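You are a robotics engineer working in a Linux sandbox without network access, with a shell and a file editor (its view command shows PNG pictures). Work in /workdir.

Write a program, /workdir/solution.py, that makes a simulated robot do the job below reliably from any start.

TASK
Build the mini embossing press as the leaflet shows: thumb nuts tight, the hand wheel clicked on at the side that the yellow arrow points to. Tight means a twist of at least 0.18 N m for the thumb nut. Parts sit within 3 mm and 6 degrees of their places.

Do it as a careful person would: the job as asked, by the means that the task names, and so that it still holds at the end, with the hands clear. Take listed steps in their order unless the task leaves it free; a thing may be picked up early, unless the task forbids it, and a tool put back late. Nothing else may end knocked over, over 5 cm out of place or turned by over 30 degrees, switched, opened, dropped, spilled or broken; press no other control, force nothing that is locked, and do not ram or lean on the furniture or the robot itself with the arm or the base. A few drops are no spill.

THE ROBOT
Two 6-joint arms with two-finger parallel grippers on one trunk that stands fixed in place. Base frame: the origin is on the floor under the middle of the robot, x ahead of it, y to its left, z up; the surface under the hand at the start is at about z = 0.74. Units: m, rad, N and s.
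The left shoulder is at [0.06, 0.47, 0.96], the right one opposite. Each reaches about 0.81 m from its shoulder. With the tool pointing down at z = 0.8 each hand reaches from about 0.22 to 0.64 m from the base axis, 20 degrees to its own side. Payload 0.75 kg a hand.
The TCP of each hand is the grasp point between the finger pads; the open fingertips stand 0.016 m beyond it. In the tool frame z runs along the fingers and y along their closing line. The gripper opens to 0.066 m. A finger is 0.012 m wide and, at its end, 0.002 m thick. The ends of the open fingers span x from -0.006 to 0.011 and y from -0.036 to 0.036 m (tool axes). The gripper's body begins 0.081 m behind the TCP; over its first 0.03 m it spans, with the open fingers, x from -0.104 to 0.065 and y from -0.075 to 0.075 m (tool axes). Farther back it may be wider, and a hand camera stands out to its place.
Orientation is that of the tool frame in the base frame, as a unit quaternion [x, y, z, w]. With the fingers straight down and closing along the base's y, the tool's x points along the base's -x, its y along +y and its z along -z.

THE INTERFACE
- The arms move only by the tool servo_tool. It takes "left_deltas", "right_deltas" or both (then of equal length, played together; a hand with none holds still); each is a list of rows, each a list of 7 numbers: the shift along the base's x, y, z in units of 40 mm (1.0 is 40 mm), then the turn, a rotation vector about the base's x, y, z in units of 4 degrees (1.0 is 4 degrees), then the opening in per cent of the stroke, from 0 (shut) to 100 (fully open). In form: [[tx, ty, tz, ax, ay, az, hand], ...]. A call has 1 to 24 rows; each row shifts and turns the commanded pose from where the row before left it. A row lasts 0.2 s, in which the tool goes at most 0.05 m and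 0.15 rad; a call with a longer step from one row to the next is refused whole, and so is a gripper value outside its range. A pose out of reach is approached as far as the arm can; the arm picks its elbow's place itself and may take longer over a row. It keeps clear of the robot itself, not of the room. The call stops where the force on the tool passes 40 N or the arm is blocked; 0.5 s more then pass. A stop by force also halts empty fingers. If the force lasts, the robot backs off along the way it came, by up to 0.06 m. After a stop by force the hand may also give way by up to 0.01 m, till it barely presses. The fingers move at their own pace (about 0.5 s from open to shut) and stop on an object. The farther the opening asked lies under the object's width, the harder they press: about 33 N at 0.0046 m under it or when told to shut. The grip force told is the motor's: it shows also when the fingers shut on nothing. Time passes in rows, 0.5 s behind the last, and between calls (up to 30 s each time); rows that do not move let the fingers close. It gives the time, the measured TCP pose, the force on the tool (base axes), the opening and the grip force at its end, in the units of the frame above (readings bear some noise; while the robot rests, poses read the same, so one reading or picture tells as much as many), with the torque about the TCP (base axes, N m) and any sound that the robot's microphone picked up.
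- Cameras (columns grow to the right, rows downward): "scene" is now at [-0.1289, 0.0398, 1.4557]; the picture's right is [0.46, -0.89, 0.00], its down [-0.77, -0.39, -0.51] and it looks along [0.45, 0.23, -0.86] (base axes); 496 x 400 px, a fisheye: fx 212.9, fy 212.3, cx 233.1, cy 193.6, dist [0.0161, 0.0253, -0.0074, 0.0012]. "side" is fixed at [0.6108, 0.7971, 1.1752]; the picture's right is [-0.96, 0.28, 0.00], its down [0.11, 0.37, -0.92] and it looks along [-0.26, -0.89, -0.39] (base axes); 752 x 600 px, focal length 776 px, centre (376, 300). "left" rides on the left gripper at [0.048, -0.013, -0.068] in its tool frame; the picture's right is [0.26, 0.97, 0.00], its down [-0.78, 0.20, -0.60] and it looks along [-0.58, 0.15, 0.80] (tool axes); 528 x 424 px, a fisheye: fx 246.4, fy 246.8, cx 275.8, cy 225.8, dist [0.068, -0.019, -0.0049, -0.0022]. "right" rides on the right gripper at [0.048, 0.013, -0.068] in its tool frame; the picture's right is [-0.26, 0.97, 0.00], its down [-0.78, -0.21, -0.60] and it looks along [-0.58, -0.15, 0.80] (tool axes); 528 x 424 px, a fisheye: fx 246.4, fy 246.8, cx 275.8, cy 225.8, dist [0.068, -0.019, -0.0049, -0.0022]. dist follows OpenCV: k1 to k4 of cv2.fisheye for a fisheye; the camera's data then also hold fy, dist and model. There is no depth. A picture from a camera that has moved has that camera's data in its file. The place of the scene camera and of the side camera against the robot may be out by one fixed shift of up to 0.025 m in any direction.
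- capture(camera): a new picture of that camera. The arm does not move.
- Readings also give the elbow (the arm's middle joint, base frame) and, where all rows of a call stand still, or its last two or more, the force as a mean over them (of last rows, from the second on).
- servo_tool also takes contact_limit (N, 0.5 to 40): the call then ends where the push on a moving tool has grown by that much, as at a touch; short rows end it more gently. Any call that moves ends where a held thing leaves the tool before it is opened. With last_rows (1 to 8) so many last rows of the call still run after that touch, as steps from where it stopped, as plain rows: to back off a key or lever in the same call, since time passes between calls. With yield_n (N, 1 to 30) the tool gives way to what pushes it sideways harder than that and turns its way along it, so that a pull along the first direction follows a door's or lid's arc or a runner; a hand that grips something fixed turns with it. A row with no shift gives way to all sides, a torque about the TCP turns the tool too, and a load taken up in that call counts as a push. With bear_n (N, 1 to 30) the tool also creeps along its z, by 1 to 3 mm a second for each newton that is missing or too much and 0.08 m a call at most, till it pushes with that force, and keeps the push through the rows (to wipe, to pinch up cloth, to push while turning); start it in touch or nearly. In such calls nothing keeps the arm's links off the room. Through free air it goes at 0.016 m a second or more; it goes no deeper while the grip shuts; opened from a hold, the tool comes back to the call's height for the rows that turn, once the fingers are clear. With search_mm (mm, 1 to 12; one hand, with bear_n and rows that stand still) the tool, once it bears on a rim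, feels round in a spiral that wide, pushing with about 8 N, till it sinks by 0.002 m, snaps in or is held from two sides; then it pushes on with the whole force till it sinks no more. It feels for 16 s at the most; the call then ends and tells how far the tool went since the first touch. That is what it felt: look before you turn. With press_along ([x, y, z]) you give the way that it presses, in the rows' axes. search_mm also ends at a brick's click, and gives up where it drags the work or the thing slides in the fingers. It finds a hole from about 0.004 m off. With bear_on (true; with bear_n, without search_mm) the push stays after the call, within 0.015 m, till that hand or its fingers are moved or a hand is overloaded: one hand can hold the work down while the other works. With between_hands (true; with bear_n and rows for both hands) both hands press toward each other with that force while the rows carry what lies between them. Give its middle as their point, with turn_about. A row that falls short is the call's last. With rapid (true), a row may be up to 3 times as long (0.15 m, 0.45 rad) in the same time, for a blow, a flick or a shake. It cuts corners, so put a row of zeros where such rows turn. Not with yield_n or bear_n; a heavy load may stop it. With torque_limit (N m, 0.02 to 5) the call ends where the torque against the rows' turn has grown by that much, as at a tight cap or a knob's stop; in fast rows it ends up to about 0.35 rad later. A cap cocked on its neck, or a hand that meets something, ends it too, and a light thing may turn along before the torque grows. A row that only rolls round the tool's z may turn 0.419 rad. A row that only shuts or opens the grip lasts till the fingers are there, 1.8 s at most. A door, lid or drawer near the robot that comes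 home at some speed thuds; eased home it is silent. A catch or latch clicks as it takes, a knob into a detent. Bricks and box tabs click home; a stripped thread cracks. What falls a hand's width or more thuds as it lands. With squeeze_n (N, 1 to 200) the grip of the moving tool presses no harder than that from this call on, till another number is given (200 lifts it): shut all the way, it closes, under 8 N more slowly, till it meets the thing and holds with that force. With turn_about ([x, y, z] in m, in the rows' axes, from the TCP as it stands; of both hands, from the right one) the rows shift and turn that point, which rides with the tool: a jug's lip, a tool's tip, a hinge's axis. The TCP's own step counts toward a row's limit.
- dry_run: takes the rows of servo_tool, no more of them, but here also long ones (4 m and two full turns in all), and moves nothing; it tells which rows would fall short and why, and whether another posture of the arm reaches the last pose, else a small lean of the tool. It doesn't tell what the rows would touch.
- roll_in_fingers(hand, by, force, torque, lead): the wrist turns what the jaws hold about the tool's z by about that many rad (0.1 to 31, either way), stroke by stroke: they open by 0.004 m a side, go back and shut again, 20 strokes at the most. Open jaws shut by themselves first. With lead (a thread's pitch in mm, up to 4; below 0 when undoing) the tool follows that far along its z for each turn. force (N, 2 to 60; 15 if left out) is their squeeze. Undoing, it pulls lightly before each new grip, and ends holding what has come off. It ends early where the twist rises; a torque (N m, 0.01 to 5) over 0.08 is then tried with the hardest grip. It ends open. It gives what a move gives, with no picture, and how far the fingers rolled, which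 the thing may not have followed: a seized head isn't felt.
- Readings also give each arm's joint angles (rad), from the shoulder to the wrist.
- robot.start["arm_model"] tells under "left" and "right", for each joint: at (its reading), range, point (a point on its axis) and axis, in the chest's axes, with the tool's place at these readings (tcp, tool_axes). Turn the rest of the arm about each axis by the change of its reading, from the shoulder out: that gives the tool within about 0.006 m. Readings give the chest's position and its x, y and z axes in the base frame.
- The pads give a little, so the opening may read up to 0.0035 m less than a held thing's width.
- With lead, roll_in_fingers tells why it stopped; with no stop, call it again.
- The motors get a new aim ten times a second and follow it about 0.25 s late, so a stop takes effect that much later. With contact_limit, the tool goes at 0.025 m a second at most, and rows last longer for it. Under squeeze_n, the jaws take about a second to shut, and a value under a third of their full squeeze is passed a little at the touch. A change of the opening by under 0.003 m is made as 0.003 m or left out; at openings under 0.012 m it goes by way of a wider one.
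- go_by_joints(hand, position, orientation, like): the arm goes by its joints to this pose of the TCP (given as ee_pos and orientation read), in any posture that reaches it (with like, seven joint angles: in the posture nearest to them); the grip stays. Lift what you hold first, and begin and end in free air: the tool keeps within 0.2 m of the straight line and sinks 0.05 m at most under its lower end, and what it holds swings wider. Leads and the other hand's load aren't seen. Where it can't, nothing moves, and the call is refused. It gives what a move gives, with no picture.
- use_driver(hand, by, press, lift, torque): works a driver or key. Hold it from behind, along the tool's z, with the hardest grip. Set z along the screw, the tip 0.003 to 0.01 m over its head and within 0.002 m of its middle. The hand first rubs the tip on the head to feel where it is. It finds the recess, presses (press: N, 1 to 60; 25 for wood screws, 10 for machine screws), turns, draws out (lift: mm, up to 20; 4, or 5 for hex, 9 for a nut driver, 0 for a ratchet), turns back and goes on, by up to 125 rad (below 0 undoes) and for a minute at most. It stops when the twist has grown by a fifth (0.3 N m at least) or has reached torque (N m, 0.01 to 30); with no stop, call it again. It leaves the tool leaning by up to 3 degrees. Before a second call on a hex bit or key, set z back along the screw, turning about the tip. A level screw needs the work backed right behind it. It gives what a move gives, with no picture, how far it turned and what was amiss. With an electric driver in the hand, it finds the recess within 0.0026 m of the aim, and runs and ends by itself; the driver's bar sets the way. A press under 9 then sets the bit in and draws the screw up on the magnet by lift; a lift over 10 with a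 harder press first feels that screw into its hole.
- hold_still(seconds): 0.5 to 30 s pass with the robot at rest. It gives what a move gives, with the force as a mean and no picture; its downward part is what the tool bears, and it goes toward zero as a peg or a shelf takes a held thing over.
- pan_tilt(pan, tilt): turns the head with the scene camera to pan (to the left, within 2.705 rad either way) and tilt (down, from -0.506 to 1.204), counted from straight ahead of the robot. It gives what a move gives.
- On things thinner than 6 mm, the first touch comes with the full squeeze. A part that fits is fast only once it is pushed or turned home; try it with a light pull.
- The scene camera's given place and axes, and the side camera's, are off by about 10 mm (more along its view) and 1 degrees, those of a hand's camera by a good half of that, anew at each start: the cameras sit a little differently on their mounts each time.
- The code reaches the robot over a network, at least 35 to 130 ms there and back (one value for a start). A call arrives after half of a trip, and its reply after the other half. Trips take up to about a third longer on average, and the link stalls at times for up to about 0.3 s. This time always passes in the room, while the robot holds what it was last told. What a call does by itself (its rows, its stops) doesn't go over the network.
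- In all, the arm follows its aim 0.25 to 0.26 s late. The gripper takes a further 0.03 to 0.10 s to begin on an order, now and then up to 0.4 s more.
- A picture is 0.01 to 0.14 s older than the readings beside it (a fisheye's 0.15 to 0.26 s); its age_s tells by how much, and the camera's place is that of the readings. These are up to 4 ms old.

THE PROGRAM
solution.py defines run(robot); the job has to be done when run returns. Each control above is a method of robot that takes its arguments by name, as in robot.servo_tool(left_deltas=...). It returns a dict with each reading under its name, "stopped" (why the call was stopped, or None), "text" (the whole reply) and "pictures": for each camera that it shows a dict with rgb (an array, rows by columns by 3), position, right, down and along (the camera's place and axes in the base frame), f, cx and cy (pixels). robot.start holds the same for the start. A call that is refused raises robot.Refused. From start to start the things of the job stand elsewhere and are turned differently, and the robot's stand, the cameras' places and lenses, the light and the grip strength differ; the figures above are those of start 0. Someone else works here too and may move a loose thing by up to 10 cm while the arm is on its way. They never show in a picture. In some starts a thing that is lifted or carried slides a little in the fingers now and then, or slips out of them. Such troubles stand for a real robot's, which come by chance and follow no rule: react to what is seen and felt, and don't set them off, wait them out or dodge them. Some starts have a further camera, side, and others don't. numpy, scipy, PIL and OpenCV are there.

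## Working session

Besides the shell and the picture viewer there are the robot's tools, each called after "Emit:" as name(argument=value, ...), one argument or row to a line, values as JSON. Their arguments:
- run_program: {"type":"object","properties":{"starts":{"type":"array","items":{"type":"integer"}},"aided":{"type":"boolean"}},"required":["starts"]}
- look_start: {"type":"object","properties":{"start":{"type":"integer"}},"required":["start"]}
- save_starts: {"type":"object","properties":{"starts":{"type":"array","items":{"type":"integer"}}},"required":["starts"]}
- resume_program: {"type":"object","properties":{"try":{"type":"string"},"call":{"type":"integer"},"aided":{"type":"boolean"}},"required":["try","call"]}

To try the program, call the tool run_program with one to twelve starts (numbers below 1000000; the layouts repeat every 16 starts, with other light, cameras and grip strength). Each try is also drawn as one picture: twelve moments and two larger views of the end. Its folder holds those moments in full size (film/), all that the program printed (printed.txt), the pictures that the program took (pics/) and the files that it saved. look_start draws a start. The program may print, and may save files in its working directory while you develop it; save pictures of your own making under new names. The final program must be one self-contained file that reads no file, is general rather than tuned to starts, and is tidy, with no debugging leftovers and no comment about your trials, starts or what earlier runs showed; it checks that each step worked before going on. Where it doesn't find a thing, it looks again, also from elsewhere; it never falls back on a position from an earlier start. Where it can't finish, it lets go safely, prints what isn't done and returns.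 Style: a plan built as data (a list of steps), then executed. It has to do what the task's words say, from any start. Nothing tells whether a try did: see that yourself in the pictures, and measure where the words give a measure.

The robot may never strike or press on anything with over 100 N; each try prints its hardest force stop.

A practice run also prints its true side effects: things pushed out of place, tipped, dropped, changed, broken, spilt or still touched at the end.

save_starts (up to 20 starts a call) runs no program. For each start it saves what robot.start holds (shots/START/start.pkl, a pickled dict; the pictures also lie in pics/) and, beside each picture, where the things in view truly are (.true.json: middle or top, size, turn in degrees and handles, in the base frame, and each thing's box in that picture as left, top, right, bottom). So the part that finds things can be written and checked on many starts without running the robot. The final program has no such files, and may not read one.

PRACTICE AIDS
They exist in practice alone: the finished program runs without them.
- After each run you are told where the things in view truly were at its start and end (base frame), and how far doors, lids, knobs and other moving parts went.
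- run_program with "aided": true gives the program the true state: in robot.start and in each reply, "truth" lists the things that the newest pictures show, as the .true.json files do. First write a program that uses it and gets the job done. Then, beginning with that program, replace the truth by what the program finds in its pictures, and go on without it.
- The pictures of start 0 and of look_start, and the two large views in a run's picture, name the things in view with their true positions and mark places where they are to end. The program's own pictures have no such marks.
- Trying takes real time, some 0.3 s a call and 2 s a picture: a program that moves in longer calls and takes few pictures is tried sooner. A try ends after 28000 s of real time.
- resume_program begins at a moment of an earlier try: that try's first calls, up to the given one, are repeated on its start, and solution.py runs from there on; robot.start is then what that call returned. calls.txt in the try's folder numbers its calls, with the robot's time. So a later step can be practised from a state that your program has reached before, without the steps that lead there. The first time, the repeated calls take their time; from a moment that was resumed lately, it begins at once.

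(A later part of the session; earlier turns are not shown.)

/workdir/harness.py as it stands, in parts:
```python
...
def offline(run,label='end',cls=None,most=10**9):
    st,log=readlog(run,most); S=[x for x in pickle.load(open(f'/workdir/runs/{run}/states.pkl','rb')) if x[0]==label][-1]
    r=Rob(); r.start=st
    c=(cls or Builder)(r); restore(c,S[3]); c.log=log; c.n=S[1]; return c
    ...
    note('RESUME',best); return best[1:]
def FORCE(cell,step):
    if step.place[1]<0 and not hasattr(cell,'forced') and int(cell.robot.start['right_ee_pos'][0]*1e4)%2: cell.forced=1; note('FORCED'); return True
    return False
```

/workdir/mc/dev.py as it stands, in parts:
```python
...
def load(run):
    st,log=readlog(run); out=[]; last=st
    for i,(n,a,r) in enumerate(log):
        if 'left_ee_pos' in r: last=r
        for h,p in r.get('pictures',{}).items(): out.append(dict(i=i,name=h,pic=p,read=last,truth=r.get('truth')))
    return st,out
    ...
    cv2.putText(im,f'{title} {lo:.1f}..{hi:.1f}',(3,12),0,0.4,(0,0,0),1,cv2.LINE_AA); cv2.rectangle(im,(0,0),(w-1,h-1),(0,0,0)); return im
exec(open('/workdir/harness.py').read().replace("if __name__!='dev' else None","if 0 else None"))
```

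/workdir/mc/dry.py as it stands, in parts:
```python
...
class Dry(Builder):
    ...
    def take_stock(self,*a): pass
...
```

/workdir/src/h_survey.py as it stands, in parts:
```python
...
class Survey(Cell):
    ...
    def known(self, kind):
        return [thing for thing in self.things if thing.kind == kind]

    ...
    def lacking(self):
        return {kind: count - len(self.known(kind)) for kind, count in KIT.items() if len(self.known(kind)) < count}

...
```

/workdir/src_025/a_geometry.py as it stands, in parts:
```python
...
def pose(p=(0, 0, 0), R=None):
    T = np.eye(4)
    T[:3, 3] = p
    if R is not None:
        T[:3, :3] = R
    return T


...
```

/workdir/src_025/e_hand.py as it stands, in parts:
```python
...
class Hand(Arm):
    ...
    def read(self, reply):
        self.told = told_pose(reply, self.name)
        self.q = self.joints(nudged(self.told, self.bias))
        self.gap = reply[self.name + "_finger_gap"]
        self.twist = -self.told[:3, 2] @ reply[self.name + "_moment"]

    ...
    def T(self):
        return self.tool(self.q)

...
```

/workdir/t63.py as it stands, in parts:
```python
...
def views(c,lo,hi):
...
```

```bash
cd /workdir; cat src/a_geometry.py src/d_arm.py src/e_hand.py
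```

```text
import collections
import contextlib
import functools
import itertools

import cv2
import numpy as np
from scipy.spatial import cKDTree
from scipy.spatial.transform import Rotation

MM = 0.001
DEG = np.pi / 180
X, Y, Z = np.eye(3)
HANDS = ("left", "right")
BOARD_TOP = 0.749
TABLE_TOP = 0.740


# ---------------------------------------------------------------- rigid motions

def unit(v):
    v = np.asarray(v, float)
    return v / (np.linalg.norm(v, axis=-1, keepdims=True) + 1e-12)


def cross(a, b):
    return a[..., [1, 2, 0]] * b[..., [2, 0, 1]] - a[..., [2, 0, 1]] * b[..., [1, 2, 0]]


def dot(a, b):
    return (a * b).sum(-1)


def rot(v):
    """Rotation matrix of a rotation vector."""
    return cv2.Rodrigues(np.array(v, float))[0]


def rotvec(R):
    return Rotation.from_matrix(R).as_rotvec()


def pose(p=(0, 0, 0), R=None):
    T = np.eye(4)
    T[:3, 3] = p
    if R is not None:
        T[:3, :3] = R
    return T


def inv(T):
    return pose(-T[:3, 3] @ T[:3, :3], T[:3, :3].T)


def apply(T, points):
    return points @ T[:3, :3].T + T[:3, 3]


def shifted(T, shift):
    return pose(T[:3, 3] + shift, T[:3, :3])


def backed(T, distance):
    return shifted(T, -T[:3, 2] * distance)


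def nudged(T, step):
    """T shifted by step[:3] and turned about its own origin by step[3:], in world axes."""
    return pose(T[:3, 3] + step[:3], rot(step[3:]) @ T[:3, :3])


def between(A, B):
    """The step that nudges A into B."""
    return np.r_[B[:3, 3] - A[:3, 3], rotvec(B[:3, :3] @ A[:3, :3].T)]


def apart(A, B):
    """Distance and angle between two poses."""
    step = between(A, B)
    return np.linalg.norm(step[:3]), np.linalg.norm(step[3:])


def angle(a, b):
    return np.arccos(np.clip(dot(unit(a), unit(b)), -1, 1))


def turn_to(a, b):
    """The smallest rotation that takes direction a to direction b."""
    axis = cross(unit(a), unit(b))
    if np.linalg.norm(axis) < 1e-9:
        axis = cross(unit(a), np.eye(3)[np.argmin(np.abs(a))])
    return rot(unit(axis) * angle(a, b))


def sigmas(shift, turn):
    """Information matrix of a pose known to `shift` metres and `turn` radians."""
    return np.diag(1 / np.r_[np.ones(3) * shift, np.ones(3) * turn] ** 2)


# ---------------------------------------------------------------- shapes

OUTER, ROUND, MARK, BLIND = range(4)
PLANES = 14


class Shape:
    """A rigid body, described in millimetres: sampled edges to look for in pictures,
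    and convex solids that hide and bump into other things. It looks the same when turned about its axle.

    An edge sample has a point on the axis of its fillet, a tangent, the normals of
    the two faces that meet there, the fillet's radius and the colour it belongs to."""

    def __init__(self, colour, spacing=2.5, axle=0 * Z):
        self.colour, self.spacing, self.axle = colour, spacing, axle
        self.samples, self.solids = [], []

    def line(self, a, b, n1, n2, radius=0.0, kind=OUTER, colour=None):
        a, b, n1, n2 = (np.array(v, float) for v in (a, b, n1, n2))
        length = np.linalg.norm(b - a)
        count = max(1, int(length / self.spacing + 0.377))
        inset = (n1 + n2) * radius / (1 + dot(n1, n2)) if kind == OUTER else 0
        for t in (np.arange(count) + 0.5) / count:
            self.samples.append([*(a + (b - a) * t - inset), *unit(b - a), *n1, *n2, radius,
                                 length / count, kind, COLOURS.index(colour or self.colour)])

    def solid(self, normals, offsets, centre, reach):
        pad = PLANES - len(offsets)
        self.solids.append((np.pad(np.array(normals, float), ((0, pad), (0, 0)), "edge"),
                            np.pad(np.array(offsets, float), (0, pad), "edge"), centre, reach))

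    def block(self, low, high):
        low, high = np.array(low, float), np.array(high, float)
        self.solid(np.r_[np.eye(3), -np.eye(3)], np.r_[high, -low], (low + high) / 2,
                   np.linalg.norm(high - low) / 2)

    def prism(self, corners, axis, low, high, radius=0.0, kind=OUTER):
        """Edges of an extruded outline, given anticlockwise about the axis."""
        up, u, v = np.roll(np.eye(3), -axis, 0)
        points = [a * u + b * v for a, b in corners]
        ahead = points[1:] + points[:1]
        faces = [unit(cross(b - a, up)) for a, b in zip(points, ahead)]
        for a, b, face, before in zip(points, ahead, faces, faces[-1:] + faces[:-1]):
            trim = unit(b - a) * min(radius, np.linalg.norm(b - a) / 4)
            self.line(a + trim + up * low, b - trim + up * low, face, -up, radius, kind)
            self.line(a + trim + up * high, b - trim + up * high, face, up, radius, kind)
            if dot(face, before) < 0.5:
                convex = dot(cross(before, face), up) > 0
                self.line(a + up * (low + radius), a + up * (high - radius), before, face,
                          radius * convex, kind)

    def box(self, low, high, radius=0.0, kind=OUTER):
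        (x0, y0, z0), (x1, y1, z1) = low, high
        self.prism([(x0, y0), (x1, y0), (x1, y1), (x0, y1)], 2, z0, z1, radius, kind)
        self.block(low, high)

    def taper(self, low, high):
        """The solid between two level rectangles, each given as (z, x0, x1, y0, y1)."""
        a, b = (np.array([(x0, y0, z), (x1, y0, z), (x1, y1, z), (x0, y1, z)], float)
                for z, x0, x1, y0, y1 in (low, high))
        faces = unit(cross(np.roll(a, -1, 0) - a, b - a))
        for k in range(4):
            self.line(a[k], b[k], faces[k - 1], faces[k], kind=BLIND)
            self.line(b[k - 1], b[k], faces[k - 1], Z, kind=BLIND)
        centre = (a.mean(0) + b.mean(0)) / 2
        self.solid([*faces, Z, -Z], [*dot(faces, a), high[0], -low[0]], centre,
                   np.linalg.norm(np.r_[a, b] - centre, axis=1).max())

    def circle(self, centre, up, size, radius=0.0, kind=OUTER, colour=None):
        """The rim of a round face that looks along `up`, or a ring marked on that face."""
        centre, up = np.array(centre, float), np.array(up, float)
        u = unit(cross(up, np.eye(3)[np.argmin(np.abs(up))]))
        v = cross(up, u)
        count = max(12, int(2 * np.pi * size / self.spacing + 0.377))
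        for a in np.arange(count) * 2 * np.pi / count:
            out = u * np.cos(a) + v * np.sin(a)
            half = cross(up, out) * np.pi * size / count
            point = centre + out * size
            self.line(point - half, point + half, up if kind == MARK else out, up, radius, kind, colour)

    def rod(self, a, b, size, radius=0.0, ends=(True, True), colour=None):
        a, b = np.array(a, float), np.array(b, float)
        up = unit(b - a)
        for side in (X, -X):
            self.line(a + up * radius, b - up * radius, side, side, size, ROUND, colour)
        for centre, face, wanted in zip((a, b), (-up, up), ends):
            if wanted:
                self.circle(centre, face, size, radius, OUTER, colour)
        u = unit(cross(up, np.eye(3)[np.argmin(np.abs(up))]))
        sides = [rot(up * k * np.pi / 6) @ u for k in range(12)]
        self.solid(sides + [up, -up], [dot(n, a) + size * 0.97 for n in sides] + [dot(up, b), -dot(up, a)],
                   (a + b) / 2, np.hypot(size, np.linalg.norm(b - a) / 2))

    def done(self):
        s = np.array(self.samples)
        self.point, self.tangent, self.n1, self.n2 = s[:, :3] * MM, s[:, 3:6], s[:, 6:9], s[:, 9:12]
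        self.radius, self.length = s[:, 12] * MM, s[:, 13] * MM
        self.kind, self.paint = s[:, 14].astype(int), s[:, 15].astype(int)
        normals, offsets, centres, reaches = (np.array(v) for v in zip(*self.solids))
        self.convex = Solids(normals, offsets * MM, centres * MM, reaches * MM)
        hard = (self.kind != MARK) & (self.radius < 6 * MM)
        self.hull, self.girth = self.point[hard], self.radius[hard]
        self.middle = (self.hull.min(0) + self.hull.max(0)) / 2
        self.reach = (np.linalg.norm(self.hull - self.middle, axis=1) + self.girth).max()
        return self


class Solids:
    """A set of convex solids, each a list of planes with a sphere round it."""

    def __init__(self, normals, offsets, centres, reaches):
        self.normals, self.offsets, self.centres, self.reaches = normals, offsets, centres, reaches

    def moved(self, T, grow=0.0):
        normals = self.normals @ T[:3, :3].T
        return Solids(normals, self.offsets + normals @ T[:3, 3] + grow,
                      apply(T, self.centres), self.reaches + 2 * grow)

    @staticmethod
    def joined(sets):
        return Solids(*(np.concatenate([getattr(s, field) for s in sets])
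                        for field in ("normals", "offsets", "centres", "reaches")))

    def hit(self, eye, points):
        """For the ray from eye to each point, the share of its length at which it first meets a solid."""
        rays, to = points - eye, self.centres - eye
        along = unit(rays) @ to.T
        i, j = np.nonzero((dot(to, to) - along ** 2 < self.reaches ** 2) & (along > -self.reaches))
        slope = np.einsum("pkd,pd->pk", self.normals[j], rays[i])
        slope[np.abs(slope) < 1e-12] = 1e-12
        t = (self.offsets - self.normals @ eye)[j] / slope
        enter = np.where(slope < 0, t, 0).max(1, initial=0)
        leave = np.where(slope > 0, t, np.inf).min(1, initial=np.inf)
        first = np.full(len(points), np.inf)
        np.minimum.at(first, i, np.where(enter < leave, enter, np.inf))
        return first

    def contain(self, points):
        return (np.einsum("skd,...d->...sk", self.normals, points) <= self.offsets).all(-1).any(-1)

    def distance(self, points, girth, limit):
        """The least distance from the points (balls of that girth) to the solids, at most limit."""
        girth = np.broadcast_to(girth, len(points))
        gap2 = dot(points, points)[:, None] - 2 * points @ self.centres.T + dot(self.centres, self.centres)
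        i, j = np.nonzero(gap2 < (self.reaches + limit + girth[:, None]) ** 2)
        outside = np.einsum("pkd,pd->pk", self.normals[j], points[i]) - self.offsets[j]
        return (outside.max(1, initial=-1) - girth[i]).min(initial=limit)
# ---------------------------------------------------------------- one arm's geometry

TOOL_AT_ZERO = np.array([[0.0, 0, 1], [0, 1, 0], [-1, 0, 0]])
DOWN = np.diag([-1.0, 1, -1])
ERROR_SIGMAS = np.r_[[0.01, 0.01, 0.01, 0.06, 0.06, 0.02], [0.025, 0.025, 0.012], [0.005, 0.005, 0.08],
                     [0.008] * 3, [0.008] * 3]


def about(axis, a):
    """Rotation matrices about a coordinate axis, for an angle or an array of them."""
    a = np.asarray(a, float)
    R = np.zeros(a.shape + (3, 3))
    i, j = (axis + 1) % 3, (axis + 2) % 3
    R[..., axis, axis] = 1
    R[..., i, i] = R[..., j, j] = np.cos(a)
    R[..., j, i] = np.sin(a)
    R[..., i, j] = -np.sin(a)
    return R


def told_pose(reply, hand):
    return pose(reply[hand + "_ee_pos"], Rotation.from_quat(reply[hand + "_orientation"]).as_matrix())


class Arm:
    """Six joints: waist, shoulder, elbow, and a wrist that rolls, pitches and rolls.

    `chain` and `joints` convert between joint angles and the pose that the robot tells.
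    `tool` and `solve` do the same for the true pose in the world, using `error`: the joints'
    offsets, a shift and turn of the arm's foot, and a shift and turn of the camera on its mount.
    These are learnt from the pictures of the survey."""

    size = len(ERROR_SIGMAS)
    info = np.diag(1 / ERROR_SIGMAS ** 2)

    def __init__(self, start, hand):
        model = start["arm_model"][hand]
        used = [i for i, (low, high) in enumerate(model["range"]) if high > low]
        points = np.array(model["point"])[used]
        self.limits = np.array(model["range"])[used]
        self.sense = np.sign(model["axis"][used[0]][2])
        self.shoulder = points[1] + start["chest position"]
        upper = points[2] - points[1]
        self.upper, self.fore = np.linalg.norm(upper), np.linalg.norm(points[4] - points[2])
        self.hand = np.linalg.norm(model["tcp"] - points[4])
        heading = about(2, self.sense * model["at"][used[0]]) @ X
        self.crook = np.arctan2(upper @ heading, upper[2]) - model["at"][used[1]]
        self.side = 1 if hand == "left" else -1
        self.mount = pose(np.array([47.52, -12.56 * self.side, -67.82]) * MM,
                          about(2, (90 - 14.81 * self.side) * DEG) @ about(0, -36.63 * DEG))
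        self.error = np.zeros(self.size)
        self.grey = USUAL_GREY

    def chain(self, q, places=False):
        waist = about(2, self.sense * q[0])
        fore = waist @ about(1, q[1] + q[2] - np.pi / 2)
        rolled = fore @ about(0, self.sense * q[3])
        R = rolled @ about(1, q[4]) @ about(0, self.sense * q[5]) @ TOOL_AT_ZERO
        elbow = self.shoulder + waist @ about(1, q[1] + self.crook) @ Z * self.upper
        wrist = elbow + fore[:, 0] * self.fore
        T = pose(wrist + R[:, 2] * self.hand, R)
        if not places:
            return T
        axes = np.array([Z * self.sense, waist[:, 1], waist[:, 1], fore[:, 0] * self.sense,
                         rolled[:, 1], R[:, 2] * self.sense])
        return T, np.array([self.shoulder, self.shoulder, elbow, wrist, wrist, wrist]), axes

    def jacobian(self, q):
        T, places, axes = self.chain(q, True)
        return np.vstack([cross(axes, T[:3, 3] - places).T, axes.T])

    def joints(self, T):
        """Joint angles for one told pose or many, elbow up and wrist pitched down; NaN out of reach."""
        R = T[..., :3, :3]
        wrist = T[..., :3, 3] - R[..., 2] * self.hand - self.shoulder
        heading = np.arctan2(wrist[..., 1], wrist[..., 0])
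        span = np.linalg.norm(wrist, axis=-1)
        with np.errstate(invalid="ignore"):
            lift = np.arccos((span ** 2 + self.upper ** 2 - self.fore ** 2) / (2 * span * self.upper))
            bend = np.arccos((span ** 2 - self.upper ** 2 - self.fore ** 2) / (2 * self.upper * self.fore))
        lean = np.arccos(wrist[..., 2] / span) - lift
        fore = about(2, heading) @ about(1, lean + bend - np.pi / 2)
        W = np.swapaxes(fore, -1, -2) @ R @ TOOL_AT_ZERO.T
        return np.stack([self.sense * heading, lean - self.crook, bend + self.crook,
                         self.sense * np.arctan2(W[..., 1, 0], -W[..., 2, 0]),
                         np.arccos(np.clip(W[..., 0, 0], -1, 1)),
                         self.sense * np.arctan2(W[..., 0, 1], W[..., 0, 2])], -1)

    def foot(self, error):
        R = rot(error[9:12])
        return pose(self.shoulder + error[6:9] - R @ self.shoulder, R)

    def tool(self, q, error=None):
        error = self.error if error is None else error
        return self.foot(error) @ self.chain(q + error[:6])

    def solve(self, T):
        return self.joints(inv(self.foot(self.error)) @ T) - self.error[:6]

    def eye(self, error=None):
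        """The camera's pose in the tool's frame."""
        return nudged(self.mount, (self.error if error is None else error)[12:])

    def camera(self, q, error=None):
        return self.tool(q, error) @ self.eye(error)

    def comfort(self, q):
        """How far (rad) the joints are from their stops, a straight elbow and a straight wrist."""
        room = np.minimum(q - self.limits[:, 0], self.limits[:, 1] - q).min(-1)
        room = np.minimum(room, np.minimum(q[..., 2] - self.crook - 0.35, q[..., 4] - 0.2))
        return np.nan_to_num(np.minimum(room, 1.75 - np.abs(q[..., 3])), nan=-1)

    def sway(self, q):
        """How the camera's pose changes with `error`."""
        foot = self.foot(self.error)
        _, places, axes = self.chain(q + self.error[:6], True)
        places, axes, at = apply(foot, places), axes @ foot[:3, :3].T, self.camera(q)[:3, 3]
        J = np.zeros((6, self.size))
        J[:, :6] = np.vstack([cross(axes, at - places).T, axes.T])
        J[:, 6:12] = np.eye(6)
        J[:3, 9:12] = cross(np.eye(3), at - places[0]).T
        J[:3, 12:15] = J[3:, 15:] = self.tool(q)[:3, :3]
        return J

    def tie(self):
        return self.error, [(self, np.eye(self.size))]

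    def move(self, step):
        self.error = self.error + step
# ---------------------------------------------------------------- driving one arm

DEAD_BAND = np.array([2.0, 14.0, 5.5, 2.5, 3.5, 2.5]) * 1e-3
RECOIL = np.array([10.0, 6, 9, 21, 9, 19]) * 1e-3
STIFFNESS = np.array([45.0, 265, 227, 10, 37, 10])
SAG = 0.045
OPEN, BERTH = 66 * MM, 5 * MM
ROW_SHIFT, ROW_TURN = 0.048, 0.145
MIRROR = np.diag([1.0, -1, 1, 1])


def eased(rows):
    """Shares of a way at the end of each row, for a move that would take that many rows at full speed."""
    speeds = np.r_[0.5, np.ones(int(rows)), 0.6, 0.25]
    return np.cumsum(speeds) / speeds.sum()


class Bulk:
    """Several bodies taken as one, to tell clearances. Those in `swollen` count as larger by BERTH."""

    def __init__(self, bodies, swollen=()):
        self.solids = Solids.joined([body.solids(BERTH * (body in swollen)) for body in bodies])
        self.points = np.concatenate([body.hull() for body in bodies])
        self.girth = np.concatenate([body.shape.girth + BERTH * (body in swollen) for body in bodies])

    def clearance(self, other, T, limit):
        """The gap between this bulk and another placed at T, at most limit."""
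        return min(self.solids.distance(apply(T, other.points), other.girth, limit),
                   other.solids.distance(apply(inv(T), self.points), self.girth, limit))


class Hand(Arm):
    """An arm with its gripper, and what has been asked of them.

    `q` is where the joints are and `want` where they should be. The motors are sent to `aim`,
    which leads `want` by the sag and by `slack`, the part of the friction's dead band taken up."""

    def __init__(self, start, name):
        super().__init__(start, name)
        self.name = name
        self.bias, self.snaps = np.zeros(6), 0
        self.read(start)
        self.want = self.q
        self.slack = np.zeros(6)
        self.aim = self.q - self.sag(self.q)
        self.opening = OPEN
        self.load = None
        self.grasp = self.meant = self.hop = self.way_out = self.clear_at = None

    def read(self, reply):
        self.told = told_pose(reply, self.name)
        self.q = self.joints(nudged(self.told, self.bias))
        self.gap = reply[self.name + "_finger_gap"]
        self.twist = -self.told[:3, 2] @ reply[self.name + "_moment"]

    def reread(self, q):
        """Take over the posture that comes with a picture, and learn from it the bias of the other readings."""
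        self.snaps += 1
        self.bias += (between(self.told, self.chain(q)) - self.bias) / min(self.snaps, 12)
        self.want, self.q = self.want + q - self.q, q
        self.carry()

    @property
    def T(self):
        return self.tool(self.q)

    def carry(self):
        if self.load:
            self.load.put(self.T @ self.grasp)

    def loosen_load(self, shift, turn):
        """Let a fit slide and turn the load between the pads, but hardly out of their plane."""
        slip = self.grasp @ inv(self.meant)
        load, T = self.load, self.T
        load.prior = T @ pose(slip[:3, 3] * [1, 0, 1], about(1, rotvec(slip[:3, :3])[1])) @ self.meant
        at_pads = np.eye(6)
        at_pads[:3, 3:] = cross(np.eye(3), T[:3, 3] - load.T[:3, 3]).T
        at_pads = np.kron(np.eye(2), T[:3, :3].T) @ at_pads
        load.info = at_pads.T @ sigmas([shift, 0.4 * MM, shift], [0.4 * DEG, turn, 0.4 * DEG]) @ at_pads

    def gripper(self, T, gap):
        """The two fingers and the palm, with the tool at T."""
        out = pose(Y * gap / 2)
        return [Body("finger", T @ out), Body("finger", T @ MIRROR @ out),
                Body("palm", T if self.side > 0 else T @ MIRROR)]

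    @functools.lru_cache(None)
    def bulk(self, gap):
        return Bulk(self.gripper(np.eye(4), gap))

    def forearm(self, q):
        """The forearm's pose."""
        _, places, axes = self.chain(q + self.error[:6], True)
        along = axes[3] * self.sense
        return self.foot(self.error) @ pose(places[3], np.c_[along, axes[1], cross(along, axes[1])])

    def bodies(self):
        return self.gripper(self.T, self.gap) + [Body("forearm", self.forearm(self.q))]

    def sag(self, q):
        reach = np.linalg.norm((self.chain(q)[:3, 3] - self.shoulder)[:2])
        return np.array([0, SAG * reach, 0, 0, 0, 0])

    def rows_to(self, aim, pace=1):
        """Rows that take the command to these joint angles."""
        step = between(self.chain(self.aim), self.chain(aim))
        self.aim = aim
        count = int(max(np.linalg.norm(step[:3]) / ROW_SHIFT, np.linalg.norm(step[3:]) / ROW_TURN) / pace) + 1
        row = np.r_[step[:3] / 0.04, step[3:] / (4 * DEG)] / count
        return [row.tolist() + [float(100 * np.clip(self.opening / OPEN, 0, 1))]] * count

    def rows(self, path, pace=1):
        """Rows that lead the joints along the path, crossing the dead band where a joint turns back."""
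        rows = []
        for q in path:
            step = q - self.want
            slack = np.where(np.abs(step) > 2e-4, np.sign(step) * DEAD_BAND, self.slack)
            rows += self.rows_to(self.aim + step + slack - self.slack - self.sag(q) + self.sag(self.want), pace)
            self.want, self.slack = q, slack
        return rows

    def easing(self):
        """Rows that take all strain off the joints without moving them."""
        aim = self.aim + self.q - self.want - self.slack
        self.want, self.slack = self.q, np.zeros(6)
        start = self.aim
        return [row for share in eased(np.abs(aim - start).max() / 0.03) for row in self.rows_to(start + (aim - start) * share)]

    def forget_aim(self):
        """After a stop the robot commands the pose that it has."""
        self.want, self.slack, self.aim = self.q, self.sag(self.q), self.q

    def give(self, q, force, torque=(0, 0, 0)):
        """How far the joints must be asked beyond q for the tool to push and twist that hard."""
        return self.jacobian(q).T @ np.r_[force, torque] / STIFFNESS

    def trim(self, miss, lever, tolerance):
        """The joint step that best makes up for a small miss of the point at `lever` from the TCP.
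        A joint that would have to turn back is used only if that is worth its uncertain dead band."""
        J = self.jacobian(self.q + self.error[:6])
        J[:3] += cross(J[3:].T, lever).T
        J, miss = J / tolerance[:, None], miss / tolerance
        best, least = np.zeros(6), miss @ miss
        for used in itertools.product((0, 1), repeat=5):
            K = J * np.r_[1, used]
            step = np.linalg.solve(K.T @ K + np.eye(6) / 0.03 ** 2, K.T @ miss)
            doubt = (0.15 * np.abs(np.sign(step) * DEAD_BAND - self.slack) + 3e-4) * (step != 0)
            cost = ((J @ step - miss) ** 2).sum() + ((J * doubt) ** 2).sum()
            if cost < least:
                best, least = step, cost
        return best

    def ramp(self, start, end):
        """A short, slow path from one posture to another."""
        return [start + (end - start) * share for share in eased(np.abs(end - start).max() / 0.02)]

    def swing(self, start, end, shift=0.034, turn=0.12):
        """A path from one posture to another, straight in joint space and gentle at its ends."""
        marks = [self.chain(start + (end - start) * t) for t in np.linspace(0, 1, 7)]
        moves = np.array([apart(a, b) for a, b in zip(marks, marks[1:])])
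        return [start + (end - start) * t for t in eased((moves / [shift, turn]).max() * 6)]

    def line(self, start, end, shift=0.008, turn=0.06):
        """A path of the true tool from one pose to another, straight in space."""
        step = between(start, end)
        rows = max(np.linalg.norm(step[:3]) / shift, np.linalg.norm(step[3:]) / turn)
        return list(self.solve(np.array([nudged(start, step * t) for t in eased(rows)])))

    def swoop(self, start, end):
        """A path by way of one pose to another. Every joint is drawn back at the first,
        so that friction holds them all alike at the second."""
        first, last = self.solve(start), self.solve(end)
        recoil = np.sign(last - first + 5e-4) * RECOIL
        return self.line(self.tool(self.want), start, 12 * MM) \
            + [first - recoil * share for share in (1, 1, 0.6, 0.25)] + self.line(start, end, 3 * MM)

    def leaning(self, x, y, z, heading, tilt, veer=0):
        """Poses whose camera looks along `heading` and whose fingers lean away from the shoulder, or `veer` off that."""
        x, y, z, heading, tilt, veer = np.broadcast_arrays(x, y, z, heading, tilt, veer)
        out = np.arctan2(y - self.shoulder[1], x - self.shoulder[0]) + veer
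        T = np.tile(np.eye(4), x.shape + (1, 1))
        T[..., :3, :3] = about(2, out) @ about(1, -tilt) @ about(2, heading - out) @ DOWN
        T[..., :3, 3] = np.stack([x, y, z], -1)
        return T
```

```bash
cd /workdir; export OMP_NUM_THREADS=1; python - <<'E'
s=open('harness.py').read(); i=s.index('def FORCE'); open('harness.py','w').write(s[:i])
E
(python dry.py 025_start81 & python dry.py 025_start94; wait) 2>&1 | tail; cat > t94.py <<'E'
# take_stock offline on logged pictures
from t63 import *
import dev
dev.note=print; globals()['note']=print
run=sys.argv[1]
n=[s for s in pickle.load(open(f'runs/{run}/states.pkl','rb')) if s[0]==1][0][1]
c=offline(run,1,None,n); V=views(c,0,n); c.cover=lambda low,high,views,wanted:[] if views else V[12:]
c.things=[t for t in c.things if t.kind!='rubber']
t=time.process_time(); c.take_stock([('rubber',pose([0,0,.02]))]); print(c.lacking(),time.process_time()-t,[(b.kind,np.round(b.T[:3,3]*1e3),b.T[:3,1]) for b in c.known('wheel')+c.known('steel')])
E
python t94.py 025_start87; ./build.sh x4.py
```

```text
025_start94 bas:[-104.    8.]['nut', 'nut'];[-104.    8.]['nut'];[-104.    8.][]|fra:l6 0.2|fra:l6 0.2|rub:l0 0.2|bed:l6 0.3|bed:r24 0.8|blo:l0 0.9|blo:l42 1.8|ste:r23 0.4|bri:r48 1.7|nut:l0 0.4|nut:l0 0.5|nut:r6,l0 2.4;l0 0.5|nut:r6,l0 2.5;l0 0.5|whe:r6 0.2;braceTrue t=1132 216
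025_start81 bas:[-72.  24.]['nut'];[-72.  24.][]|fra:l6 0.2|fra:l6 0.2|rub:l0 0.1|bed:l6 0.3|bed:r48 1.7|blo:l0 0.9|blo:l0 0.9|ste:l18 0.5|bri:r54 2.1|nut:l0 0.4|nut:r0,l0 2.5;l0 0.6|nut:l6,l0 2.5;l0 0.4|nut:r6,l0 2.6;l0 0.5|whe:r16 0.2;braceTrue t=1098 264
  review steel 0.71 0.71
  lacking {'bed': 1, 'rubber': 1}
  lacking {} 23
{} 6.803987504 [('wheel', array([ 429., -219.,  776.]), array([-0.01,  1.  ,  0.01])), ('steel', array([ 352., -150.,  765.]), array([-0.01,  1.  , -0.  ]))]
2631 solution.py
```

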